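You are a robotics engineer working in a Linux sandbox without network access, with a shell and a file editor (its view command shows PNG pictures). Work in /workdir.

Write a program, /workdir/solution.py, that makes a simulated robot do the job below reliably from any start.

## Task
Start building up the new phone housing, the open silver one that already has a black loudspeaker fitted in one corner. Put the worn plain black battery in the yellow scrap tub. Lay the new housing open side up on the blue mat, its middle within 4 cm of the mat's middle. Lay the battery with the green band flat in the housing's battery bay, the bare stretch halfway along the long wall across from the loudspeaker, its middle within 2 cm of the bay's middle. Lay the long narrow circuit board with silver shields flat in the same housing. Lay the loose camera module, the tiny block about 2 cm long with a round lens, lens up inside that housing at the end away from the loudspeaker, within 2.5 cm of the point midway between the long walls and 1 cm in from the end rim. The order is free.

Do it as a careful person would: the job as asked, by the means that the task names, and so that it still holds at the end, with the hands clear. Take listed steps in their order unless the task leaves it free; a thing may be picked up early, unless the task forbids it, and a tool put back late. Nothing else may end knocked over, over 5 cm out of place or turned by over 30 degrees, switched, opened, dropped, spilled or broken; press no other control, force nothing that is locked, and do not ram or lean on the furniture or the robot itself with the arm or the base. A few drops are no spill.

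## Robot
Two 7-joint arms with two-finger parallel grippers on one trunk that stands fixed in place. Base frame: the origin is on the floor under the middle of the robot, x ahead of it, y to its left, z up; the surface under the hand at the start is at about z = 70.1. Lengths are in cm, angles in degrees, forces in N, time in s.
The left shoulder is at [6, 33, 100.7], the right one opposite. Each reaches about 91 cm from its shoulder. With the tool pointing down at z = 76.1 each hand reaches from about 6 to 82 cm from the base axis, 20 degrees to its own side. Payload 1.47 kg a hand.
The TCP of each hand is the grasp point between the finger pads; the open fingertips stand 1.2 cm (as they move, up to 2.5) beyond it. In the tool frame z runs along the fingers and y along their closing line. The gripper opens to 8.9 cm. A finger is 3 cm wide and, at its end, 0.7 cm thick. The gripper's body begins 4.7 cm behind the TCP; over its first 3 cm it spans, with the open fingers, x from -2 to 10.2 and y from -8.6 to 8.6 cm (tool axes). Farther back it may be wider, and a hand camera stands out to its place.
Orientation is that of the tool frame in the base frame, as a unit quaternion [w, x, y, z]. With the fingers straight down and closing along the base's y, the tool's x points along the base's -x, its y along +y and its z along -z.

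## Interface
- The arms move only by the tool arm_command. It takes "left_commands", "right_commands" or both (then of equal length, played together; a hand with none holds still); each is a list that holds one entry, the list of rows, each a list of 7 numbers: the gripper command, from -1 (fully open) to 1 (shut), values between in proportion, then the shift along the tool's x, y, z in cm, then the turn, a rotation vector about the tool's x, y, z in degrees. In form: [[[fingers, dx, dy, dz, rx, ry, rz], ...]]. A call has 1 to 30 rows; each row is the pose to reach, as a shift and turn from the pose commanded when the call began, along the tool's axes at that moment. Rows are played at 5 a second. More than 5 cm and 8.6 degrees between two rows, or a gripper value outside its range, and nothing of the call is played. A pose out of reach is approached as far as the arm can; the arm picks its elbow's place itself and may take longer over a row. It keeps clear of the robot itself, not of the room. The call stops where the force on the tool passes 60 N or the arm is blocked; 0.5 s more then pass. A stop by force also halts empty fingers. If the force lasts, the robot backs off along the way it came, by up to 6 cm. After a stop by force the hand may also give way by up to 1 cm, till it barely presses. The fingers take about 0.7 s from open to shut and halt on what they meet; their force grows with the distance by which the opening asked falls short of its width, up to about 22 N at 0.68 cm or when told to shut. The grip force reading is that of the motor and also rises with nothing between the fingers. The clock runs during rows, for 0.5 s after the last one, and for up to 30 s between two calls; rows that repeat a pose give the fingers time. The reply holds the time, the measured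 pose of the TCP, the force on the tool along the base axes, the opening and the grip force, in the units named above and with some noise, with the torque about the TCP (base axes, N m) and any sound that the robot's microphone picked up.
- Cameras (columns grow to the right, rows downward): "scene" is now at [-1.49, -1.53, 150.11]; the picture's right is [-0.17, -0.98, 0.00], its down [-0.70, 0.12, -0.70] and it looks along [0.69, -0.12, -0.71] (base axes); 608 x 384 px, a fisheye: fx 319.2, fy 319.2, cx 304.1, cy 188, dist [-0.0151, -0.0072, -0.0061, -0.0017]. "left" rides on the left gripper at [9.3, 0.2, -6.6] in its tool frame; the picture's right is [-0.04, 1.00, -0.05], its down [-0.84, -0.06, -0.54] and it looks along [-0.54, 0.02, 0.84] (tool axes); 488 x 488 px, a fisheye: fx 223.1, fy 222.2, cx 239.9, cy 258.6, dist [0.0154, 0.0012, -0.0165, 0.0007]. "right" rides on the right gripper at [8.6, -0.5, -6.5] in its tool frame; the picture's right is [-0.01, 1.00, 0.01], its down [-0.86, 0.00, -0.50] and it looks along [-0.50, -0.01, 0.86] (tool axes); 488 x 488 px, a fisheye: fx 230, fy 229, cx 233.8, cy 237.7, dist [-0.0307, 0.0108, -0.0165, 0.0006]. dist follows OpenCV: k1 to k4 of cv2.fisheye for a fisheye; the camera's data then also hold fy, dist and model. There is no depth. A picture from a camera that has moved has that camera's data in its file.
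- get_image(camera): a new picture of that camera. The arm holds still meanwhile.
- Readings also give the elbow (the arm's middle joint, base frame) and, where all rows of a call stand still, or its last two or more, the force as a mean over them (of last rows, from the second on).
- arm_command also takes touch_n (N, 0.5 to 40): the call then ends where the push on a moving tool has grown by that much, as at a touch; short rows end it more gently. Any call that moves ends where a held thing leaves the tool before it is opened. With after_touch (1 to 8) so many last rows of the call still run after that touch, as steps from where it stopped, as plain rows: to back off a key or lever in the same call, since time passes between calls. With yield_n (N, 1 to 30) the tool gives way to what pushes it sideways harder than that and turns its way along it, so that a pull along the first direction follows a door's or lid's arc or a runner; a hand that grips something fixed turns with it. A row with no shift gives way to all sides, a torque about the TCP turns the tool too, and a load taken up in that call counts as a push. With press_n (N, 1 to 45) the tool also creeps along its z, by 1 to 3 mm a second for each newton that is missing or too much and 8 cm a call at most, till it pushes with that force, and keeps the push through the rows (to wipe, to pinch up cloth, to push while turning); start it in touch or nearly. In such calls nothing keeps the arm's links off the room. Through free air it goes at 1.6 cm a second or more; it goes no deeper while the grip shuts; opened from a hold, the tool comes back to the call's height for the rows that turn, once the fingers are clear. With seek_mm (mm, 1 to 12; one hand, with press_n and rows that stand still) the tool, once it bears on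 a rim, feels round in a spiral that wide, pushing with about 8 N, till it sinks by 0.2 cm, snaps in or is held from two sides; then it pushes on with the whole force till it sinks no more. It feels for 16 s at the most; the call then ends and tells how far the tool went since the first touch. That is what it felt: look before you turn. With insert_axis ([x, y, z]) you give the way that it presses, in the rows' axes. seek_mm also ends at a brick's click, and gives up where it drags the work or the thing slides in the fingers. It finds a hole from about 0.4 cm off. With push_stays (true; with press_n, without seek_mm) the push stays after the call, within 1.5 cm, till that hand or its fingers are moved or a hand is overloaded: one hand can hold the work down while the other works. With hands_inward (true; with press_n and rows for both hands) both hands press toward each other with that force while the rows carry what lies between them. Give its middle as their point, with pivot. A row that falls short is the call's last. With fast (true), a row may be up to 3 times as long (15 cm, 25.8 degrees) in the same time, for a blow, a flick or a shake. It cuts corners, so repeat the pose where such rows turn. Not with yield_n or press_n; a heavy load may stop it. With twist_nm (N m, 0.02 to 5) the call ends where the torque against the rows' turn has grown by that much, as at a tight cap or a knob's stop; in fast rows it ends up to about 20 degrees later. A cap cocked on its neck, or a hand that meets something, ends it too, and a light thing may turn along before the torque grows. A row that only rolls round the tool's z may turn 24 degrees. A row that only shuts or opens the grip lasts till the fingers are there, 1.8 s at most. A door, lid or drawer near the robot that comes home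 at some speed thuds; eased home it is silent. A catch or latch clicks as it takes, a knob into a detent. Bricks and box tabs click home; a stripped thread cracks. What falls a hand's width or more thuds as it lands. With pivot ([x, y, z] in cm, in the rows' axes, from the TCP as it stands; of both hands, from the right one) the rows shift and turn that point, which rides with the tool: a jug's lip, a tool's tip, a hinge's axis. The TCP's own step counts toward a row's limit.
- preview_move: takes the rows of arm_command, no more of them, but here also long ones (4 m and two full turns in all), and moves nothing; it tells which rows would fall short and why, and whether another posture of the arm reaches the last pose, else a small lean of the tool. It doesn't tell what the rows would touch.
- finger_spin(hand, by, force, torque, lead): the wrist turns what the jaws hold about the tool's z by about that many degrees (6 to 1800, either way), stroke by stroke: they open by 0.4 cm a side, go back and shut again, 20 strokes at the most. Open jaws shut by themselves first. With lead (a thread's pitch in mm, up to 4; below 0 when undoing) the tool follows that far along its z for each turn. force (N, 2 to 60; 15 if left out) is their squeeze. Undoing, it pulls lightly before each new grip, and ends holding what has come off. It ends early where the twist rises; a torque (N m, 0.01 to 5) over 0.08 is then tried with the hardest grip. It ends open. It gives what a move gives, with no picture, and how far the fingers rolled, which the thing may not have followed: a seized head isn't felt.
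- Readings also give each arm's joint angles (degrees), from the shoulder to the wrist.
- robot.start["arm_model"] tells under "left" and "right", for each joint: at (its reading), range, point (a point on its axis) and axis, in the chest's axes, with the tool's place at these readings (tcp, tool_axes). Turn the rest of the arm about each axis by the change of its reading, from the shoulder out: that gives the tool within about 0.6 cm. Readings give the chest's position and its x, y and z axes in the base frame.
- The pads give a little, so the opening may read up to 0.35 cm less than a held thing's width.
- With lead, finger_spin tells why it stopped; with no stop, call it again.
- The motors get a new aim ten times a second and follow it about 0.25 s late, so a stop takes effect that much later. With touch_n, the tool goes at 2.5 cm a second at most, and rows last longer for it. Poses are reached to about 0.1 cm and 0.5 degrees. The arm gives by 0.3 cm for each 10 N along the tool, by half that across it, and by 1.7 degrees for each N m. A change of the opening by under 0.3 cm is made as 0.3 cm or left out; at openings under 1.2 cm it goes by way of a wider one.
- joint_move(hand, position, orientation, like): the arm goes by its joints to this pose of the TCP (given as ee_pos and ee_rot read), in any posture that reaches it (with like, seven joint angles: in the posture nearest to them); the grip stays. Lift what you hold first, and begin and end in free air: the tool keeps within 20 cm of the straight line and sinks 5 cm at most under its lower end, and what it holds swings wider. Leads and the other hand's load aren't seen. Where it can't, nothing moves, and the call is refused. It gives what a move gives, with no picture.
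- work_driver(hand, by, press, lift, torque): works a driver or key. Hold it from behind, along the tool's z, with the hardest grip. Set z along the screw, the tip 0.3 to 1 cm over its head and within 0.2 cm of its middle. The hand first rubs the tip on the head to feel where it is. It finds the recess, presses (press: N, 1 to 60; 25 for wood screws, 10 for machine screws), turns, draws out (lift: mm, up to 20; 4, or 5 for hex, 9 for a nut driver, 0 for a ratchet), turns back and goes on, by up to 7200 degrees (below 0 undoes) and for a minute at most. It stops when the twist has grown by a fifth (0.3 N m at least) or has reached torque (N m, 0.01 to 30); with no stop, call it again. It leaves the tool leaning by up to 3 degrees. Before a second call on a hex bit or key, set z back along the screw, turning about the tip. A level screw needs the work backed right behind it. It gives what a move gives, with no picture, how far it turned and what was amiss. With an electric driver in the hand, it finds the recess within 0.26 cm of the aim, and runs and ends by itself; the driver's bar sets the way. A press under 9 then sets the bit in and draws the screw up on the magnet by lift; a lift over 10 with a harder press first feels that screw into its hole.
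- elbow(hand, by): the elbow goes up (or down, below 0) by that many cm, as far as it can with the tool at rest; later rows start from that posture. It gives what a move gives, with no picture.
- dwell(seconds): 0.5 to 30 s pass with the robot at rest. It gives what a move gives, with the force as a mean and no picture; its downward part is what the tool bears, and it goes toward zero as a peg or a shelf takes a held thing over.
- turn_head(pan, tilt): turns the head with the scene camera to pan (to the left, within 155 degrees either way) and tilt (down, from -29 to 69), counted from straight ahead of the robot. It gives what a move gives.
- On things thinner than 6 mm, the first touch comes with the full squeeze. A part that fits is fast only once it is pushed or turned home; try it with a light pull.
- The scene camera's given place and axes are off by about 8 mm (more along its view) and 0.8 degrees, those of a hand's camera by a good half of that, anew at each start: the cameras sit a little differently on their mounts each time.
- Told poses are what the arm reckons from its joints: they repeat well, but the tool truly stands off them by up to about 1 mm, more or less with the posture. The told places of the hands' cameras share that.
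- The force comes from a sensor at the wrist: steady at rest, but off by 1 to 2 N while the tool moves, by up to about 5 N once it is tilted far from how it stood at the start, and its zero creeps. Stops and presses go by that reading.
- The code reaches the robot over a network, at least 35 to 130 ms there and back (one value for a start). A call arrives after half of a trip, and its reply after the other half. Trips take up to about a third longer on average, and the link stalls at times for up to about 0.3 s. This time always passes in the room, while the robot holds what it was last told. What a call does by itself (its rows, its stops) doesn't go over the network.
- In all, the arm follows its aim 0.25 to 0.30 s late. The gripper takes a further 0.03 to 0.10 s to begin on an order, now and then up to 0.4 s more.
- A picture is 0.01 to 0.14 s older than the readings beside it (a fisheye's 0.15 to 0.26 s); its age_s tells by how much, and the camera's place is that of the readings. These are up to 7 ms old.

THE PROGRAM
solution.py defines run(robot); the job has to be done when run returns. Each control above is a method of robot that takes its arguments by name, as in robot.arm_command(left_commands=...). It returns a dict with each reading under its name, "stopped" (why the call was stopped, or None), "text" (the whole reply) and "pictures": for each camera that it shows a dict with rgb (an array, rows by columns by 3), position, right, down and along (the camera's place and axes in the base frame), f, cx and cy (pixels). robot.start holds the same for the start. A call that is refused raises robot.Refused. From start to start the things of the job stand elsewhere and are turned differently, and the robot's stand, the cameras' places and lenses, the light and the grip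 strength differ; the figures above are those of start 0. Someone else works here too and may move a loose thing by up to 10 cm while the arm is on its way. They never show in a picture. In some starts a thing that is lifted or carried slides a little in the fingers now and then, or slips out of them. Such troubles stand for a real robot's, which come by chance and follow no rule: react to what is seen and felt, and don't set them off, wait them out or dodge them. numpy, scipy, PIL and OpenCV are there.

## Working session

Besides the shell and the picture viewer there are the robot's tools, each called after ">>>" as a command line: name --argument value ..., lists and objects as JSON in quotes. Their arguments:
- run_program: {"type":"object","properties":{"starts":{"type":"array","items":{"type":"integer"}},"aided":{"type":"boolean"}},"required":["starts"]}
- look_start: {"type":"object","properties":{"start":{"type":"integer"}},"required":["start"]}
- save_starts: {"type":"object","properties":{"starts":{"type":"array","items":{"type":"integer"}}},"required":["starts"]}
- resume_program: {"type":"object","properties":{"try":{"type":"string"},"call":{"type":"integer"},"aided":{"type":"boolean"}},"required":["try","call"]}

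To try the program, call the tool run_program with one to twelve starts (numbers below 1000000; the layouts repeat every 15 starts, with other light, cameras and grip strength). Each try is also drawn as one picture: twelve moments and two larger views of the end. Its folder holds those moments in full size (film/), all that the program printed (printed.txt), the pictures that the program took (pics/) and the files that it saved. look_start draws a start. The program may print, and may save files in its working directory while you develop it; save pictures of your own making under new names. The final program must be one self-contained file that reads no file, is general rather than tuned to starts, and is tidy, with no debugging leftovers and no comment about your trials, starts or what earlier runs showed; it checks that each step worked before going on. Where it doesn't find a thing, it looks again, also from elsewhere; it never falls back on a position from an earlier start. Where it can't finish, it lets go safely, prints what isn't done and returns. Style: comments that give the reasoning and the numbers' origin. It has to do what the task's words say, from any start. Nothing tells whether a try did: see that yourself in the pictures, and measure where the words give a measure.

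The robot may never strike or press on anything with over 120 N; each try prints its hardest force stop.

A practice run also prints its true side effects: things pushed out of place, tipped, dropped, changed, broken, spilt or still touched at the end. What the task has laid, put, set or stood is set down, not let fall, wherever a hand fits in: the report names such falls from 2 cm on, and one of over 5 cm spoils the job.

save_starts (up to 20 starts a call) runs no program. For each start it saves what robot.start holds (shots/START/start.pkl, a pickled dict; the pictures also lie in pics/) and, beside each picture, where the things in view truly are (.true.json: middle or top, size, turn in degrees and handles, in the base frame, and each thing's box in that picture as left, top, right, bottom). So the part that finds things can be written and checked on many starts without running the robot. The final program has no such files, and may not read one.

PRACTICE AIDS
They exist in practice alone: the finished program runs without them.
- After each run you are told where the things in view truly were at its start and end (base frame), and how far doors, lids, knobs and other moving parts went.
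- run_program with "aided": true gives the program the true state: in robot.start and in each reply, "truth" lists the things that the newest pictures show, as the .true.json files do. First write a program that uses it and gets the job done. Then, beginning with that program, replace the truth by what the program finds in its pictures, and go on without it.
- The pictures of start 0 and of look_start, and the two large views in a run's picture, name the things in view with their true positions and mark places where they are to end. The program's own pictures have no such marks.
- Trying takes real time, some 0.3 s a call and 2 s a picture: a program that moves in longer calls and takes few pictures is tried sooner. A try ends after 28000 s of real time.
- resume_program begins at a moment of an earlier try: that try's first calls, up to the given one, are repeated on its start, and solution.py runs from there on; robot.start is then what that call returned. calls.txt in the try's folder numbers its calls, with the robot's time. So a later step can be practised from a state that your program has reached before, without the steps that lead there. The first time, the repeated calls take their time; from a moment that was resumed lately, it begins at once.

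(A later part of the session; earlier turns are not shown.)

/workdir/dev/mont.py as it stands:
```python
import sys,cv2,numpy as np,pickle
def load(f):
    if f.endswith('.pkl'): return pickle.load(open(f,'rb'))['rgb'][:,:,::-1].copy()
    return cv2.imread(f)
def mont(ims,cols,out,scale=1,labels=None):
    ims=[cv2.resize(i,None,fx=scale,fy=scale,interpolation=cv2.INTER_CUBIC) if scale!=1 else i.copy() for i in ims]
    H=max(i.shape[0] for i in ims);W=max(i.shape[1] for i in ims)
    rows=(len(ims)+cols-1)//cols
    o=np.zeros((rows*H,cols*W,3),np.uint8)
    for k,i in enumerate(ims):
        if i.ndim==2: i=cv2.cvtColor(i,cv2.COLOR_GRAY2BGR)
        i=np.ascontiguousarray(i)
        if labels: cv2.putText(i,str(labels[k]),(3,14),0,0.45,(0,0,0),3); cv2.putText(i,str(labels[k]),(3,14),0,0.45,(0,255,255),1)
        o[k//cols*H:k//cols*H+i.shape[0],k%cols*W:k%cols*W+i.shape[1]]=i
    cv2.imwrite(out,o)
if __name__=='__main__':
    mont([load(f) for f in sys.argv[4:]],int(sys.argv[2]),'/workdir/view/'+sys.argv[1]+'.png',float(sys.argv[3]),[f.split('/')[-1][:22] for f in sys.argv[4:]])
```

```bash
cd /workdir && cat src/10_vision.py
```

```text
"""Starts the build of a phone: scraps the worn battery, lays the new housing on the mat and
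lays the camera module, the circuit board and the new battery into it.

The parts have only 2 to 4 mm of play in the housing, so the program first calibrates the hand
cameras on the bench itself and feels the mat's height. Each part is then found by fitting a
small drawing of it to the pictures, and is moved in a loop of "look, move it, look again"
until it is seen where it belongs.

Lengths are in cm and angles in degrees. A pose is a 4 x 4 matrix in the base frame. A part's
own frame has its origin in the middle of its underside, u along it and v across it.
"""
from contextlib import suppress
from dataclasses import dataclass, replace
from itertools import islice, product

import cv2
import numpy as np
from scipy.optimize import least_squares
from scipy.spatial.transform import Rotation

UP = np.array([0.0, 0.0, 1.0])


# ---------------------------------------------------------------------------------- geometry

def wrap(angle):
    return (angle + 180) % 360 - 180


def bearing(vector):
    return np.degrees(np.arctan2(vector[1], vector[0]))


def turn(vector):
    return Rotation.from_rotvec(vector, degrees=True).as_matrix()


def frame(position, rotation):
    pose = np.eye(4)
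    pose[:3, :3], pose[:3, 3] = rotation, position
    return pose


def level(x, y, z=0.0, yaw=0.0):
    return frame([x, y, z], turn(yaw * UP))


def place_of(pose):
    return pose[:3, 3].copy()


def yaw_of(pose):
    return bearing(pose[:, 0])


def tilt_of(pose):
    return np.degrees(np.arccos(np.clip(pose[2, 2], -1, 1)))


def apply(pose, points):
    return np.asarray(points) @ pose[:3, :3].T + pose[:3, 3]


def within(outer, pose):
    """The pose as seen from the frame `outer`."""
    return np.linalg.inv(outer) @ pose


def apart(a, b):
    return np.hypot(*(a[:2, 3] - b[:2, 3]))


class Sheet:
    """A grid on a plane of a frame. Pictures sampled on it are true-to-scale top views."""

    def __init__(self, length, width, cell, height=0.0):
        self.cell, self.height = cell, height
        self.u, self.v = (cell * np.arange(-round(size / 2 / cell), round(size / 2 / cell) + 1)
                          for size in (length, width))
        u, v = np.meshgrid(self.u, self.v)
        self.points = np.dstack([u, v, np.full_like(u, height)])


# ------------------------------------------------------------------------------------- parts

@dataclass(frozen=True)
class Patch:
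    """A box in a part's drawing. Only which side of an edge is darker matters."""
    u0: float
    u1: float
    v0: float
    v1: float
    foot: float
    top: float
    shade: float
    radius: float = 0.0  # of its corners


@dataclass(frozen=True)
class Grip:
    """Where the fingers' middle goes, their turn against the part, and the width they meet."""
    u: float
    v: float
    yaw: float
    width: float


@dataclass(frozen=True)
class Part:
    name: str
    length: float
    width: float
    height: float
    cell: float  # grid step for searching: about half the finest detail that tells it apart
    body: tuple
    details: tuple
    grips: tuple
    on_blue: bool = False  # whether the drawing shows how blue things are, not how bright
    photo: tuple = ()      # (view, pose) of an earlier picture that stands in for the drawing

    @property
    def outline(self):
        """The part as it shows against the blue mat, whatever the glare and whatever lies in it."""
        return replace(self, body=tuple(replace(patch, shade=BLACK) for patch in self.body), details=(), on_blue=True)


# All sizes below are measured on rectified close-ups of the parts.
BLACK, GREY, PALE = 50, 105, 150

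HOUSING = Part("the new housing", 15.8, 7.8, 0.7, 0.16, (
    Patch(-7.9, 7.9, -3.9, 3.9, 0.66, 0.66, PALE, 0.9),      # rim; the walls mirror what is round them
), (
    Patch(5.95, 7.45, -3.4, -2.05, 0.06, 0.08, BLACK),       # camera seat
    Patch(6.25, 7.25, -3.2, -2.2, 0.08, 0.1, PALE, 0.5),     # its ring
    Patch(-7.7, -6.4, -0.75, 3.15, 0.06, 0.25, BLACK),       # charging board
    Patch(-7.6, -6.4, -0.65, 0.85, 0.3, 0.4, GREY),
    Patch(-7.65, -6.6, 2.35, 3.1, 0.3, 0.4, GREY),
    Patch(-3.2, -2.6, -2.9, -2.35, 0.3, 0.4, BLACK),         # loudspeaker
    Patch(-4.4, -3.15, -3.55, -2.25, 0.06, 0.4, BLACK),
    Patch(-7.6, -4.35, -3.55, -1.44, 0.06, 0.4, BLACK),
    Patch(-6.2, -4.68, -3.38, -1.7, 0.45, 0.45, PALE),
    Patch(-7.4, 7.4, 3.6, 3.68, 0.5, 0.6, BLACK),            # dark lining of the walls
    Patch(-7.4, 7.4, -3.68, -3.6, 0.5, 0.6, BLACK),
    Patch(-7.85, -7.7, -3.4, 3.4, 0.1, 0.5, BLACK),
    Patch(-7.7, -6.45, 3.42, 3.65, 0.1, 0.45, BLACK),
    Patch(5.8, 7.5, 3.48, 3.65, 0.1, 0.45, BLACK),
    Patch(5.8, 7.5, -3.65, -3.48, 0.1, 0.45, BLACK),
    Patch(7.4, 7.75, -3.5, 3.5, 0.1, 0.45, BLACK),
), tuple(Grip(u, 0, 0, 7.8) for u in (-0.5, 2, -3)))

BOARD = Part("the circuit board", 10.0, 3.5, 0.25, 0.11, (
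    Patch(-5.0, 5.0, -1.75, 0.03, 0.0, 0.1, BLACK),          # long strip
    Patch(3.6, 5.0, -1.75, 1.75, 0.0, 0.1, BLACK),           # head, which makes it an L
), (
    Patch(-4.85, -4.55, -1.5, -0.2, 0.2, 0.2, GREY),         # gold connectors
    Patch(3.27, 3.55, -1.5, -0.25, 0.2, 0.2, GREY),
    Patch(3.87, 4.18, -1.55, 1.55, 0.2, 0.2, GREY),
    Patch(-4.45, -2.0, -1.65, -0.07, 0.25, 0.25, PALE),      # shields
    Patch(-1.72, -0.1, -1.65, -0.07, 0.25, 0.25, GREY),
    Patch(0.2, 3.05, -1.65, -0.07, 0.25, 0.25, PALE),
), tuple(Grip(u, -0.87, 0, 1.75) for u in (0.3, -3.5, 1.7)) + (
    Grip(5.1, 0, 0, 3.5), Grip(4.3, 1.9, 90, 1.4)))

MODULE = Part("the camera module", 1.85, 0.95, 0.55, 0.07, (
    Patch(0.0, 0.88, -0.28, 0.28, 0.0, 0.15, BLACK),         # flat cable
    Patch(-0.92, 0.0, -0.46, 0.46, 0.0, 0.42, PALE),         # block
), (
    Patch(-0.76, -0.16, -0.3, 0.3, 0.42, 0.53, BLACK, 0.3),  # lens
), (Grip(-0.46, 0, 0, 0.92), Grip(-1.3, 0, 0, 0.92), Grip(0.4, 0, 0, 0.92)))

CELL_BODY = (Patch(-5.0, 5.0, -2.1, 2.1, 0.0, 0.35, BLACK),)
CELL_GRIPS = tuple(Grip(u, 0, 0, 4.2) for u in (0, -2, 2, -4, 4))
NEW_BATTERY = Part("the new battery", 10.0, 4.2, 0.35, 0.2, CELL_BODY, (), CELL_GRIPS)
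WORN_BATTERY = Part("the worn battery", 10.0, 4.2, 0.35, 0.2, CELL_BODY, (), CELL_GRIPS)


# ------------------------------------------------------------------------------------ vision

def fingertip(opening):
    """How far the fingertips stand beyond the TCP: they swing on 5.5 cm links, from 1.2 cm
    when wide open to 2.5 cm when nearly shut (measured by touching the mat)."""
    return np.sqrt(5.47 ** 2 - ((opening - 1.75) / 2) ** 2) - 2.95


class View:
    """A fisheye picture and where it was taken from."""
    RIM = 1.35  # rad; the distortion polynomial isn't to be trusted beyond the picture's edge

    def __init__(self, camera, picture):
        self.camera = camera
        self.rgb = np.ascontiguousarray(picture["rgb"], np.float32)
        # In the brightest channel the blue mat is as light as the white bench.
        self.grey = self.rgb.max(axis=2)
        self.blue = 0.7 * (self.rgb[..., 2] - self.rgb[..., 0])  # about 100 on the mat, 0 on greys
        self.focal = np.array([picture["f"], picture["fy"]])
        self.centre = np.array([picture["cx"], picture["cy"]])
        self.distortion = np.r_[np.asarray(picture["dist"])[::-1], 1.0]
        axes = np.column_stack([picture["right"], picture["down"], picture["along"]])
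        self.told = frame(picture["position"], Rotation.from_matrix(axes).as_matrix())
        self.pose = self.told
        self.clear = np.ones(self.grey.shape, np.float32)

    def mount(self, error):
        """Applies the camera's mounting error: a shift and a turn in its own axes."""
        self.pose = self.told @ frame(error[:3], turn(error[3:]))

    def hide_gripper(self, tool, opening):
        """Masks the black corners, the gripper's body and the fingers (3 cm wide)."""
        pixels = np.dstack(np.meshgrid(*map(np.arange, self.grey.shape[::-1])))
        camera = within(tool, self.pose)
        eye, rays = place_of(camera), self.rays(pixels) @ camera[:3, :3].T
        back = np.maximum(-rays[..., 0], 1e-6)
        enters, leaves = (eye[0] - 1.7) / back, (eye[0] + 1.7) / back
        passes_tips = (fingertip(opening) + 0.2 - eye[2]) / np.maximum(rays[..., 2], 1e-6)
        first, last = (np.abs(eye[1] + rays[..., 1] * t) for t in (enters, np.minimum(leaves, passes_tips)))
        thickness = np.where(eye[2] + rays[..., 2] * enters > -1.7, 1.6, 5)  # pad, or its links
        fingers = (enters < passes_tips) & (last > opening / 2 - 0.1) & (first < opening / 2 + thickness)
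        body = back > 2.5 * rays[..., 2]
        corners = np.linalg.norm(pixels - self.centre, axis=2) > 0.475 * len(pixels)
        self.clear = (~(fingers | body | corners)).astype(np.float32)

    def pixels(self, points):
        q = (points - self.pose[:3, 3]) @ self.pose[:3, :3]
        radius = np.maximum(np.hypot(q[..., 0], q[..., 1]), 1e-9)
        angle = np.arctan2(radius, q[..., 2])
        bent = angle * np.polyval(self.distortion, np.minimum(angle, self.RIM) ** 2)
        return q[..., :2] * (bent / radius)[..., None] * self.focal + self.centre

    def rays(self, pixels):
        """Unit rays in the camera's own axes."""
        m = (pixels - self.centre) / self.focal
        angle = bent = np.maximum(np.linalg.norm(m, axis=-1, keepdims=True), 1e-9)
        for _ in range(6):
            angle = bent / np.polyval(self.distortion, np.minimum(angle, self.RIM) ** 2)
        return np.concatenate([m * np.sin(angle) / bent, np.cos(angle)], axis=-1)

    def sample(self, points, layer="rgb"):
        """A layer of the picture at a grid of points, and which of these are in plain view."""
        at = self.pixels(points).astype(np.float32)
        return (cv2.remap(getattr(self, layer), at, None, cv2.INTER_LINEAR),
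                cv2.remap(self.clear, at, None, cv2.INTER_NEAREST))

    def steepness(self, points):
        """Cosine of the angle between the line of sight and the vertical."""
        sight = self.pose[:3, 3] - points
        return (sight[..., 2] / np.linalg.norm(sight, axis=-1)).astype(np.float32)


def square(radius):
    return np.ones((2 * int(radius) + 1,) * 2, np.uint8)


def edges(grey, blur):
    """Edge directions, dark to light. Any step well over 15 grey levels (the grain is a few)
    counts the same, so glare and shadow on the shiny parts matter little."""
    smooth = cv2.GaussianBlur(grey, (0, 0), blur)
    step = np.dstack(np.gradient(smooth)[::-1]) * np.float32(blur * np.sqrt(2 * np.pi))
    return step / np.sqrt(power(step) + 15 ** 2)[..., None]


def power(field):
    return field[..., 0] ** 2 + field[..., 1] ** 2


def seen_edges(part, view, points, blur):
    shades, clear = view.sample(points, "blue" if part.on_blue else "grey")
    return edges(shades, blur), cv2.erode(clear, square(2 * blur))


def drawn_shades(part, sheet, eye):
    """A part's drawing as seen from `eye` (in the part's frame)."""
    shades = np.full(sheet.points.shape[:2], PALE, np.float32)
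    for patch in part.body + part.details:
        for z in np.unique(np.linspace(patch.foot, patch.top, 3)):
            scale = (eye[2] - z) / (eye[2] - sheet.height)
            u, v = eye[0] + (sheet.u - eye[0]) * scale, eye[1] + (sheet.v[:, None] - eye[1]) * scale
            du = np.maximum(patch.u0 - u, u - patch.u1) + patch.radius
            dv = np.maximum(patch.v0 - v, v - patch.v1) + patch.radius
            depth = patch.radius - np.where((du > 0) & (dv > 0), np.hypot(du, dv), np.maximum(du, dv))
            shades += (patch.shade - shades) * np.clip(depth / sheet.cell + 0.5, 0, 1)
    return shades


def drawn_edges(part, sheet, eye, blur):
    """The edges that a part should show, and the band round them in which a picture is compared."""
    if part.photo:  # only what is on the part itself: the background will be another
        view, pose = part.photo
        field, clear = seen_edges(part, view, apply(pose, sheet.points), blur)
        on_part = drawn_shades(part.outline, sheet, eye) < GREY
        return field, clear * cv2.erode(on_part.astype(np.float32), square(2 * blur))
    field = edges(drawn_shades(part, sheet, eye), blur)
    return field, cv2.dilate((power(field) > 0.2).astype(np.float32), square(blur))


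def by_score(match):
    return match[0]


def search(part, views, centre, length, width, count=4):
    """The likeliest level poses of a part in an area about `centre`, as (score, pose)."""
    blur = 1.3
    sheet = Sheet(length + part.length, width + part.length, part.cell, part.height / 2)
    points = apply(centre, sheet.points)
    field, total = 0, 1e-6
    for view in views:
        seen, clear = seen_edges(part, view, points, blur)
        weight = clear * view.steepness(points) ** 8  # slanted views smear what has height
        field, total = field + seen * weight[..., None], total + weight
    field = field / total[..., None]
    energy = power(field)

    span = np.hypot(part.length, part.width) + 8 * part.cell
    stamp = Sheet(span, span, part.cell, sheet.height)
    drawn, band = drawn_edges(part, stamp, 1e3 * UP, blur)
    middle = (len(stamp.u) // 2,) * 2
    best, best_yaw = np.zeros_like(energy), np.zeros_like(energy)
    # Steps of yaw that leave the part's ends at most one and a half cells off.
    for yaw in np.linspace(0, 360, int(part.length / part.cell), endpoint=False):
        spin = cv2.getRotationMatrix2D(middle, -yaw, 1)
        turned = cv2.warpAffine(drawn, spin, band.shape) @ turn(-yaw * UP)[:2, :2].astype(np.float32)
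        shared = sum(cv2.filter2D(field[..., k], -1, turned[..., k]) for k in (0, 1))
        nearby = cv2.filter2D(energy, -1, cv2.warpAffine(band, spin, band.shape))
        score = 2 * shared / (power(turned).sum() + nearby)
        best_yaw[score > best] = yaw
        best = np.maximum(best, score)

    found = []
    for _ in range(count):
        _, score, _, (column, row) = cv2.minMaxLoc(best)
        found.append((score, centre @ level(sheet.u[column], sheet.v[row], 0, best_yaw[row, column])))
        cv2.circle(best, (column, row), int(0.6 * part.length / part.cell), 0, -1)
    return found


# The ways in which a fit may move a part: rows of shift and turn along its u, v and up axes.
FREE = np.eye(6)
LEVEL = FREE[[0, 1, 2, 5]]
LYING = FREE[[0, 1, 5]]


def fit(part, views, pose, freedom):
    """Refines a pose by Gauss-Newton steps on the edge fields, from coarse to fine.
    Gives (score, pose); the score is 1 for a perfect likeness and 0 for none."""
    blur = 1.5
    for cell in part.cell * np.array([1.2, 0.6, 0.35]):
        sheet = Sheet(part.length + 12 * cell, part.width + 12 * cell, cell, part.height / 2)
        models = []
        for view in views:
            eye = place_of(within(pose, view.pose))
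            drawn, band = drawn_edges(part, sheet, eye, blur)
            inside = band > 0
            points = sheet.points[inside]
            # Motion of each point for each freedom, then as it shows on the sheet.
            motion = freedom[:, :3] + np.cross(freedom[:, 3:], points[:, None])
            sight = (points - eye)[:, None]
            shift = motion[..., :2] - motion[..., 2:] * sight[..., :2] / sight[..., 2:]
            slope = np.stack(np.gradient(drawn, cell, axis=(1, 0)), axis=-1)[inside]
            models.append((view, inside, drawn[inside], np.einsum("ncd,nkd->nck", slope, shift)))
        for _ in range(8):
            normal, pull = np.eye(len(freedom)), np.zeros(len(freedom))
            shared = energy = shown = 1e-9
            for view, inside, drawn, jacobian in models:
                seen, clear = seen_edges(part, view, apply(pose, sheet.points), blur)
                use = clear[inside] > 0
                seen, rows = seen[inside][use], jacobian[use].reshape(-1, len(freedom))
                normal += rows.T @ rows
                pull += rows.T @ (drawn[use] - seen).ravel()
                shared += 2 * np.sum(seen * drawn[use])
                energy += power(seen).sum() + power(drawn[use]).sum()
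                shown = max(shown, use.mean())
            step = 1.3 * np.linalg.solve(normal, pull) @ freedom  # real edges are softer than drawn
            travel = np.linalg.norm(step[:3]) + np.linalg.norm(step[3:]) * part.length / 2
            step *= min(1, 3 * cell / max(travel, 1e-9))
            pose = pose @ frame(step[:3], turn(np.degrees(step[3:])))
            if travel < 0.1 * cell:
                break
    return shared / energy * min(1, shown / 0.5), pose
```

```bash
cd /workdir && cat src/12_things.py; cat dev/x1.py; cat dev/x4.py; cat dev/ed.py dev/rec.py
```

```text
def is_blue(rgb):
    red, green, blue = np.moveaxis(rgb, -1, 0)
    return (red < 0.58 * blue) & (green > red + 10) & (blue > 0.9 * green) & (blue > 35)


def is_yellow(rgb):
    red, green, blue = np.moveaxis(rgb, -1, 0)
    return (blue < 0.5 * red) & (green > blue + 0.22 * red) & (green < red) & (red > 40)


def greenness(rgb):
    return (rgb[1] - max(rgb[0], 0.8 * rgb[2])) / (rgb[1] + 30)


def saturation(rgb):
    return np.ptp(rgb) / (rgb.max() + 30)


def colour_at(view, pose, u, v, length, width, height):
    points = apply(pose @ level(u, v), Sheet(length, width, min(length, width) / 6, height).points)
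    return np.median(view.sample(points)[0], axis=(0, 1))


def plainest(views, pose):
    """The view that shows a place nearest and most nearly from above."""
    points = apply(pose, Sheet(4, 4, 2).points)
    return max(views, key=lambda view: np.mean(view.sample(points)[1] * view.steepness(points)) ** 3
               / np.linalg.norm(place_of(view.pose) - place_of(pose)))


def has_marks(part, views, pose):
    """Tells a part by its colours from other things with like edges."""
    view = plainest(views, pose)
    if part is MODULE:  # silver all round a dark lens, and a colourless cable
        angle, radius = np.meshgrid(np.arange(8) * np.pi / 4, np.linspace(0.1, 0.45, 8))
        rings = np.dstack([radius * np.cos(angle) - 0.46, radius * np.sin(angle), 0 * angle + 0.45])
        rgb = view.sample(apply(pose, rings))[0]
        lens, block = np.median(rgb[:3].mean(axis=2)), rgb[4:].min(axis=2).max(axis=0)
        cable = colour_at(view, pose, 0.5, 0, 0.4, 0.3, 0.15)
        return block.min() > 1.15 * lens + 10 and saturation(cable) < 0.35
    if part is HOUSING:  # a black loudspeaker round a grey cover: the old housing has none
        def contrast(sign):
            one, cover, other = (colour_at(view, pose, sign * u, sign * -2.7, 0.7, 0.7, 0.4).mean()
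                                 for u in (-6.9, -5.45, -4.0))
            return cover / (max(one, other) + 9)
        return contrast(1) > max(1.15, contrast(-1))
    if part is BOARD:
        return True
    middle = colour_at(view, pose, 0, 0, 2, 3, 0.35)
    band = max(greenness(colour_at(view, pose, u, 0, 0.8, 3.6, 0.35)) for u in (-3.5, 3.5))
    return saturation(middle) < 0.3 and (band - greenness(middle) > 0.1) == (part is NEW_BATTERY)


def outlines(mask):
    return cv2.findContours(mask.astype(np.uint8), cv2.RETR_EXTERNAL, cv2.CHAIN_APPROX_NONE)[0]


def filled(mask):
    closed = cv2.morphologyEx(mask.astype(np.uint8), cv2.MORPH_CLOSE, square(2))
    return cv2.drawContours(closed, outlines(closed), -1, 1, cv2.FILLED)


def boxes(mask, sheet, centre, radius):
    """Pose (u along it), length and width of each blob in a mask, largest first, without
    appendages thinner than twice `radius`."""
    disc = cv2.getStructuringElement(cv2.MORPH_ELLIPSE, square(radius / sheet.cell).shape)
    solid = cv2.morphologyEx(filled(mask), cv2.MORPH_OPEN, disc)
    for outline in sorted(outlines(solid), key=cv2.contourArea, reverse=True):
        (column, row), size, yaw = cv2.minAreaRect(outline)
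        pose = centre @ level(sheet.u[0] + column * sheet.cell, sheet.v[0] + row * sheet.cell, 0,
                              yaw + 90 * (size[1] > size[0]))
        yield pose, max(size) * sheet.cell, min(size) * sheet.cell


def colour_share(test, views, points):
    """For each point, the share of the views that see it in which it has a colour."""
    hits, total = 0, 1e-6
    for view in views:
        rgb, clear = view.sample(points)
        weight = clear * view.steepness(points) ** 4
        hits, total = hits + weight * test(cv2.blur(rgb, (3, 3))), total + weight
    return hits / total


def find_mat(views, height):
    """The mat's pose (x away from the robot, y along it), its depth and its length, or None."""
    sheet, centre = Sheet(80, 120, 0.25), level(55, 0, height)
    blue = colour_share(is_blue, views, apply(centre, sheet.points)) > 0.4
    for pose, length, depth in boxes(blue, sheet, centre, 1.5):
        if length * depth > 700:  # about half of the mat's 45 x 30 cm
            return level(*place_of(pose), wrap(2 * (yaw_of(pose) - 90)) / 2), depth, length
    return None


TUB_HEIGHT = 4.5  # give or take 0.3


def find_tubs(views, centre, span, slack=0):
    """Pose, length and width of what is yellow and about 14 x 8.5 cm. On the plane of the rim
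    all views agree on its outline; from one side only, it looks up to `slack` larger."""
    sheet = Sheet(span, span, span / 300, TUB_HEIGHT)
    yellow = colour_share(lambda rgb: filled(is_yellow(rgb)), views, apply(centre, sheet.points)) > 0.9
    return [box for box in boxes(yellow, sheet, centre, 2.6)  # printed suns and brass tools are thinner
            if 11 < box[1] < 17 + slack and 6.5 < box[2] < 11 + slack]


def silhouette(view, pose, length, width, height):
    """The pixels that a box covers."""
    corners = product(np.linspace(-0.5, 0.5, 7) * length, np.linspace(-0.5, 0.5, 5) * width, (0, height))
    hull = cv2.convexHull(view.pixels(apply(pose, list(corners))).round().astype(np.int32))
    return cv2.fillConvexPoly(np.zeros(view.grey.shape, np.uint8), hull, 1) > 0


# ------------------------------------------------------------------------------- calibration

def match_spot(spot, window):
    """Offset (cells) of a small picture from the middle of a larger one, if it is unmistakable."""
    likeness = cv2.matchTemplate(window, spot, cv2.TM_CCOEFF_NORMED)
    _, best, _, (x, y) = cv2.minMaxLoc(likeness)
    reach = len(likeness) // 2
    if best < 0.85 or max(abs(x - reach), abs(y - reach)) == reach:
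        return None
    n = likeness[y - 1:y + 2, x - 1:x + 2].copy()
    skew = (n[0, 0] + n[2, 2] - n[0, 2] - n[2, 0]) / 4
    bend = np.array([[n[1, 0] + n[1, 2] - 2 * best, skew], [skew, n[0, 1] + n[2, 1] - 2 * best]])
    likeness[max(y - 4, 0):y + 5, max(x - 4, 0):x + 5] = 0
    if np.linalg.eigvalsh(bend).max() > -0.012 or likeness.max() > best - 0.06:
        return None  # a mere line, or a repeating pattern
    return [x - reach, y - reach] - np.linalg.solve(bend, [n[1, 2] - n[1, 0], n[2, 1] - n[0, 1]]) / 2


def track_corners(views, centre):
    """Rays to corners on the bench that show in three views or more: corners x views x 3,
    zero where a view doesn't show a corner."""
    sheet = Sheet(56, 70, 0.1)
    points = apply(centre, sheet.points)
    half, reach = 11, 31  # cells: spots of 2.3 cm, sought up to 2 cm off
    tops = []
    for view in views:
        rgb, clear = view.sample(points)
        usable = (clear * view.steepness(points) > 0.62).astype(np.uint8)
        tops.append((cv2.GaussianBlur(rgb, (0, 0), 0.8), cv2.erode(usable, square(half + 1))))
    unused = np.zeros(points.shape[:2], np.uint8)
    unused[reach:-reach, reach:-reach] = 1
    tracks = []
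    for top, usable in tops:
        corners = cv2.goodFeaturesToTrack(top.mean(axis=2), 150, 0.004, 14, mask=usable & unused, blockSize=9)
        for x, y in [] if corners is None else corners.reshape(-1, 2).astype(int).tolist():
            spot = top[y - half:y + half + 1, x - half:x + half + 1]
            rays = np.zeros((len(views), 3))
            for ray, view, (other, shown) in zip(rays, views, tops):
                window = other[y - reach:y + reach + 1, x - reach:x + reach + 1]
                offset = match_spot(spot, window) if shown[y, x] else None
                if offset is not None:
                    ray[:] = view.rays(view.pixels(points[y, x] + centre[:3, :2] @ offset * sheet.cell))
            if rays.any(axis=1).sum() >= 3:
                tracks.append(rays)
                cv2.circle(unused, (x, y), 10, 0, -1)
    return np.array(tracks)


def calibrate(views, centre):
    """Each hand camera's mounting error (some 5 mm and half a degree), by making the rays to
    each corner on the bench meet. None if they can't be made to."""
    rays = track_corners(views, centre)
    if len(rays) < 30:
        return None
    shown = rays.any(axis=2)
    cameras = sorted({view.camera for view in views})
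    noise = 0.04  # of a ray's miss, and of where the arm truly stood for a view
    spread = np.r_[np.full(6 * len(cameras), 0.45), np.full(3 * len(views), noise)]

    def mounts(x):
        return dict(zip(cameras, x[:6 * len(cameras)].reshape(-1, 6)))

    def meet(x, weight):
        """By how much each ray misses the point that is nearest to all rays of its corner."""
        for view in views:
            view.mount(mounts(x)[view.camera])
        poses = np.array([view.pose for view in views])
        eyes = poses[:, :3, 3] + x[6 * len(cameras):].reshape(-1, 3)
        along = np.einsum("jab,kjb->kja", poses[:, :3, :3], rays)
        across = np.eye(3) - along[..., None] * along[..., None, :]
        weighed = across * weight[..., None, None]
        points = np.linalg.solve(weighed.sum(axis=1) + 1e-9 * np.eye(3),
                                 np.einsum("kjab,jb->ka", weighed, eyes)[..., None])[..., 0]
        return np.einsum("kjab,kjb->kja", across, points[:, None] - eyes)

    def residuals(x, weight):
        misses = meet(x, weight) * np.sqrt(weight)[..., None]
        return np.r_[misses[shown].ravel() / noise, x / spread]

    x, weight = np.zeros(len(spread)), shown.astype(float)
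    for tolerance in (0.4, 0.15, 0.06, noise):  # false matches lose their weight step by step
        weight = shown / (1 + (meet(x, weight) ** 2).sum(axis=2) / tolerance ** 2) ** 2
        x = least_squares(residuals, x, args=(weight,), method="lm", max_nfev=4 * (len(x) + 1)).x
    misses = np.linalg.norm(meet(x, weight), axis=2)[shown]
    return mounts(x) if np.median(misses) < 2 * noise else None
def _test(robot):
    job=Job(robot); job.prepare()
    def tr(part): 
        t=_T[_NM[part]]; return f"{part.name} {t['centre']} y{t['yaw']} t{t['tilt']}"
    def guard(f):
        try: f()
        except (Setback,Lost,robot.Refused) as e: print('setback',e); job.close=None; job.free_hands()
    def shuttle(part):
        p=job.locate(part); arm,grip,hold,_=job.plan(p,[p],part.grips); job.pick(part,p,arm,grip,hold)
        for k in range(2):
            job.carry(level(-3,6)@p@level(0,0,0,25),p[2,3]+1.5); job.carry(p,p[2,3]+1.5)
            v=arm.picture(); job.check_load(); job.look_at_load(v)
        job.lower(p,1)
    def sl(part,dx,dy,dyaw):
        p=job.locate(part); _log('BEFORE',tr(part),dx,dy,dyaw); job.slide(part,p,level(dx,dy)@p@level(0,0,0,dyaw)); job.locate(part); _log('AFTER',tr(part))
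    for pre in (0.12,0.12,0.12,-0.02,-0.02):
        globals()['PRELOAD']=pre; _log('PRELOAD',pre); guard(lambda:shuttle(WORN_BATTERY))
    globals()['PRELOAD']=0.12
    guard(lambda:sl(WORN_BATTERY,0,-3,10)); guard(lambda:sl(NEW_BATTERY,0,2,0)); guard(lambda:sl(BOARD,-2,0,0))
    job.settle(HOUSING)
    for part,off in ((BOARD,(0.2,-0.8,3)),(NEW_BATTERY,(-0.8,0.6,0))):
        def f():
            job.locate(HOUSING); p=job.locate(part); gs=[job.seen[HOUSING]@level(*off[:2],0,off[2])@g for g in slots(part,np.eye(4))]
            *t,g=job.plan(p,gs,part.grips); job.pick(part,p,*t); job.deliver(g,job.bench+3.7)
        guard(f); guard(lambda:job.settle(part))
def _test(robot):
    job=Job(robot)
    for a in job.arms: a.draw_back()
    for a in job.arms: a.unfold()
    sc=next(job.look_about()); job.mat,*job.mat_size=find_mat([sc],BENCH_GUESS); job.feel_mat(sc)
    arm=job.arms[0]
    def st(tag,stop=None): _log('RES',tag,arm.coordinates(arm.tool),'F',np.array(arm.reading['left_ft_force']),'M',arm.moment@arm.tool[:3,:3],str(stop)[:90])
    def down(w,roll,lean=0):
        t=job.mat@level(-3,0)@frame([0,0,0],turn([roll,0,0]))@holding(Grip(0,0,0,w),0,lean)
        job.travel(arm,raised(t,2),w); arm.feel(raised(t,1.5)); st('free'); arm.feel(t,0.5); st(f'touch w{w} roll{roll} lean{lean}')
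    for w,y,p,lean in ((5.3,1,8,0),(5.3,3,12,0),(2.6,1,10,0),(2.6,1,10,25)):
        down(w,5,lean)
        for k in range(2): st(f'yield{y} press{p}',arm.command([[0]*6]*12,press_n=p,yield_n=y))
    for w in (5.3,2.6):
        down(w,5); arm.command([[0,0,0.5,0,0,0]]*4); st('pressed')
        m=(arm.moment@arm.tool[:3,:3])[0]; s=np.sign(m)
        st('twist',arm.command([[0,0,0,s*0.5*k,0,0] for k in range(1,21)],pivot=[0,-s*(w/2+0.35),float(fingertip(w))],twist_nm=max(0.05,0.8*abs(float(m)))))
        arm.command([[0]*6]*4); st('after')
    down(5.3,0); st('press',arm.command([[0]*6]*4,press_n=8)); arm.asked=3.4; st('close',arm.command([[0]*6]*4,press_n=8)); arm.command([[0]*6]*4); st('after')
def sub(p,a,b,n=1):
    p='/workdir/src/'+p; s=open(p).read()
    assert s.count(a)>=1,(p,a); assert n==0 or s.count(a)==n,(p,a,s.count(a))
    open(p,'w').write(s.replace(a,b))
def span(p,a,z,b):
    """replace from a up to (not including) z"""
    p='/workdir/src/'+p; s=open(p).read(); assert s.count(a)==1,(a,s.count(a)); i=s.index(a); j=s.index(z,i+1) if z else len(s)
    open(p,'w').write(s[:i]+b+s[j:])
V,T,A,J='10_vision.py','12_things.py','20_arms.py','30_job.py'
from old import *
import os
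def load(run,n):
    p=pickle.load(open(glob.glob(f'/workdir/runs/{run}/p{n:03d}_*.pkl')[0],'rb')); p['rgb']=cv2.imdecode(p['rgb'],1); return p
def V(run,n):
    p=load(run,n); v=S.View(p['cam'],p); v.p=p; v.n=n
    if p['cam']!='scene':
        f=f'/workdir/runs/{run}/mounts.pkl'
        if os.path.exists(f): v.mount(pickle.load(open(f,'rb'))[p['cam']])
        v.tool=S.frame(*p['tool']); v.hide_gripper(v.tool,p['opening'])
    return v
if __name__=='__main__':  # rec.py cols scale run:n,n ...
    ims=[];lab=[]
    for a in sys.argv[3:]:
        r,ns=a.split(':')
        for n in ns.split(','): ims.append(load(r,int(n))['rgb'][:,:,::-1].copy()); lab.append(r+':'+n)
    mont(ims,int(sys.argv[1]),'/workdir/view/a.png',float(sys.argv[2]),lab)
```

```bash
cd /workdir && nproc && ls runs | tr '\n' ' ' && ls runs/009_start1 | head -50 | tr '\n' ' ' && sed 's/ el \[.*//' runs/009_start1/log.txt | grep 'locate\|PRINT\|fit' | head -30 | cut -c1-150; cat dev/old.py
```

```text
2
002_start0 004_start12 004_start25 004_start37 004_start6 004_start8 004_start9 005_start0 005_start1 005_start2 005_start3 005_start4 005_start5 005_start6 005_start7 006_start0 006_start12 006_start2 006_start8 007_start0 007_start8 008_start0 008_start8 009_start1 009_start2 010_start1 010_start2 011_start2 011_start3 011_start4 012_start1 012_start2 012_start3 013_start4 calls.txt film film.png log.txt mounts.pkl p000_scene.pkl p001_left.pkl p002_left.pkl p003_left.pkl p004_left.pkl p005_left.pkl p006_left.pkl p007_right.pkl p008_right.pkl p009_right.pkl p010_right.pkl p011_right.pkl p012_right.pkl p013_scene.pkl p014_right.pkl p015_right.pkl p016_right.pkl p017_right.pkl p018_right.pkl p019_left.pkl p020_right.pkl p021_right.pkl p022_right.pkl p023_right.pkl p024_right.pkl p025_right.pkl p026_right.pkl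 p027_right.pkl p028_right.pkl p029_right.pkl p030_right.pkl p031_right.pkl p032_right.pkl p033_right.pkl p034_left.pkl p035_left.pkl p036_left.pkl p037_left.pkl p038_left.pkl p039_left.pkl p040_left.pkl p041_left.pkl p042_left.pkl p043_left.pkl p044_left.pkl  81 131.6    fit worn battery [v18 v19] 4 -> [0.94 <49.30 0.19 69.97 y-9.6 t0.0>] moved 0.13 ERR [ 0.09  0.03 -0.18] yaw -0.6 truetilt 0
 81 131.6    fit worn battery [v18 v19] 6 -> [0.94 <49.31 0.18 70.00 y-9.7 t2.7>] moved 0.01 ERR [ 0.09  0.03 -0.15] yaw -0.7 truetilt 0
 81 131.6 = locate  worn battery -> <49.30 0.19 69.97 y-9.6 t0.0> (1.8s) ERR [ 0.09  0.03 -0.18] yaw -0.6 truetilt 0
 86 139.2    fit worn battery [v20] 3 -> [0.92 <49.28 0.18 69.97 y-9.5 t0.0>] moved 0.03 ERR [ 0.12  0.04 -0.18] yaw -0.5 truetilt 0
 91 149.4 PRINT Trying again: the worn battery slipped out of the fingers
104 161.1    fit worn battery [v23 v24] 4 -> [0.94 <59.69 -16.04 69.60 y-156.9 t0.0>] moved 0.10 ERR [ 0.08 -0.1  -0.25] yaw 0.1 truetilt 0
104 161.1    fit worn battery [v23 v24] 6 -> [0.93 <59.69 -16.04 69.61 y-156.8 t0.9>] moved 0.00 ERR [ 0.08 -0.1  -0.24] yaw 0.2 truetilt 0
104 161.1 = locate  worn battery -> <59.69 -16.04 69.60 y-156.9 t0.0> (0.4s) ERR [ 0.08 -0.1  -0.25] yaw 0.1 truetilt 0
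108 167.9    fit worn battery [v25] 3 -> [0.95 <59.62 -16.07 69.60 y-156.9 t0.0>] moved 0.08 ERR [ 0.15 -0.09 -0.25] yaw 0.1 truetilt 0
113 176.3 PRINT Trying again: the worn battery slipped out of the fingers
128 189.6    fit worn battery [v28 v29] 4 -> [0.90 <59.85 -16.30 69.61 y19.0 t0.0>] moved 0.15 ERR [ 0.01 -0.11 -0.24] yaw 0.0 truetilt 0
128 189.6    fit worn battery [v28 v29] 6 -> [0.90 <59.85 -16.30 69.62 y19.0 t2.5>] moved 0.01 ERR [ 0.02 -0.11 -0.23] yaw 0.0 truetilt 0
128 189.6 = locate  worn battery -> <59.85 -16.30 69.61 y19.0 t0.0> (0.4s) ERR [ 0.01 -0.11 -0.24] yaw 0.0 truetilt 0
132 195.8    fit worn battery [v30] 3 -> [0.92 <59.73 -16.35 69.61 y19.1 t0.0>] moved 0.13 ERR [ 0.14 -0.11 -0.24] yaw 0.1 truetilt 0
152 221.3    fit worn battery [v32 v33] 4 -> [0.97 <68.37 -29.36 70.07 y49.8 t0.0>] moved 0.18 ERR [-0.01 -0.05 -0.18] yaw -0.2 truetilt 0
152 221.3    fit worn battery [v32 v33] 6 -> [0.97 <68.37 -29.37 70.07 y49.8 t0.7>] moved 0.01 ERR [-0.   -0.04 -0.18] yaw -0.2 truetilt 0
152 221.3 = locate  worn battery -> <68.37 -29.36 70.07 y49.8 t0.0> (0.3s) ERR [-0.01 -0.05 -0.18] yaw -0.2 truetilt 0
160 234.7    fit new housing [v34 v35] 4 -> [0.68 <39.40 28.49 72.78 y12.6 t0.0>] moved 0.22 ERR [-0.1   0.01 -0.17] yaw 0.6 truetilt 1
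160 234.7    fit new housing [v34 v35] 6 -> [0.69 <39.41 28.50 72.79 y12.7 t1.9>] moved 0.01 ERR [-0.09  0.02 -0.16] yaw 0.7 truetilt 1
160 234.7 = locate  new housing -> <39.41 28.50 72.79 y12.7 t1.9> (4.5s) ERR [-0.09  0.02 -0.16] yaw 0.7 truetilt 1
169 245.4    fit new housing [v37] 3 -> [0.53 <39.33 28.43 72.79 y12.7 t1.9>] moved 0.10 ERR [-0.18 -0.03 -0.16] yaw 0.7 truetilt 1
191 275.0    fit new housing [v39 v40] 4 -> [0.61 <46.27 11.99 70.02 y74.5 t0.0>] moved 0.07 ERR [ 0.06  0.15 -0.03] yaw -0.5 truetilt 0
191 275.0    fit new housing [v39 v40] 6 -> [0.61 <46.29 12.04 70.03 y74.4 t1.1>] moved 0.04 ERR [ 0.1   0.15 -0.02] yaw -0.6 truetilt 0
191 275.0 = locate  new housing -> <46.29 12.04 70.03 y74.4 t1.1> (1.1s) ERR [ 0.1   0.15 -0.02] yaw -0.6 truetilt 0
191 275.0    fit new housing [v39 v40] 4 -> [0.61 <46.27 11.99 70.02 y74.5 t0.0>] moved 0.04 ERR [ 0.06  0.15 -0.03] yaw -0.5 truetilt 0
191 275.0    fit new housing [v39 v40] 6 -> [0.61 <46.29 12.04 70.03 y74.4 t1.1>] moved 0.04 ERR [ 0.1   0.15 -0.02] yaw -0.6 truetilt 0
191 275.0 = locate  new housing -> <46.29 12.04 70.03 y74.4 t1.1> (1.0s) ERR [ 0.1   0.15 -0.02] yaw -0.6 truetilt 0
198 287.2    fit camera module [v41 v42] 4 -> [0.73 <58.72 20.15 70.01 y10.6 t0.0>] moved 0.05 ERR [-0.08  0.05 -0.14] yaw 5.6 truetilt 0
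198 287.2 = locate  camera module -> <58.72 20.15 70.01 y10.6 t0.0> (4.6s) ERR [-0.08  0.05 -0.14] yaw 5.6 truetilt 0
206 297.7    fit camera module [v44] 3 -> [0.89 <58.65 20.08 70.01 y4.4 t0.0>] moved 0.10 ERR [-0.15 -0.01 -0.14] yaw -0.6 truetilt 0
import sys,pickle,glob,importlib.util,numpy as np,cv2,time
sys.path.insert(0,'/workdir/dev')
from mont import mont
import types
S=types.ModuleType('S'); sys.modules['S']=S
exec(compile(''.join(open(f).read() for f in sorted(glob.glob('/workdir/src/[0-8]*.py'))),'sol','exec'),S.__dict__)
F=pickle.load(open('/workdir/dev/fix005.pkl','rb'))
np.set_printoptions(precision=2,suppress=True,linewidth=200)
NAMES={'new phone housing':S.HOUSING,'logic board':S.BOARD,'camera module':S.MODULE,'new phone battery':S.NEW_BATTERY,'worn phone battery':S.WORN_BATTERY}
def pics(run,pat='*'): return [pickle.load(open(f,'rb')) for f in sorted(glob.glob(f'/workdir/runs/{run}/p[0-9]*_{pat}.pkl'))]
def view(p,run):
    v=S.View(p['cam'],p); v.mount(F[run][p['cam']])
    if p['cam']!='scene': v.hide_gripper(S.frame(*p['tool']),p.get('opening',8.87))
    return v
def tpose(t):
    c=t['centre']; return S.level(c[0],c[1],c[2]-t['size'][2]/2,t['yaw']+90)
def err(T,P,sym=False):
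    d=S.within(T,P); y=S.yaw_of(d)
    return np.r_[d[:3,3],S.wrap(2*y)/2 if sym else y,S.tilt_of(d)]
```

View /workdir/start0/pics/000_right.png

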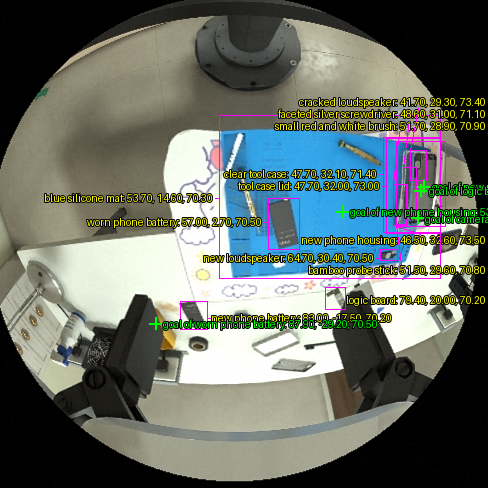

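```bash
cd /workdir/dev && python3 rec.py 3 0.9 009_start1:18,23,41,39,34,32
```

```text
(no output)
```

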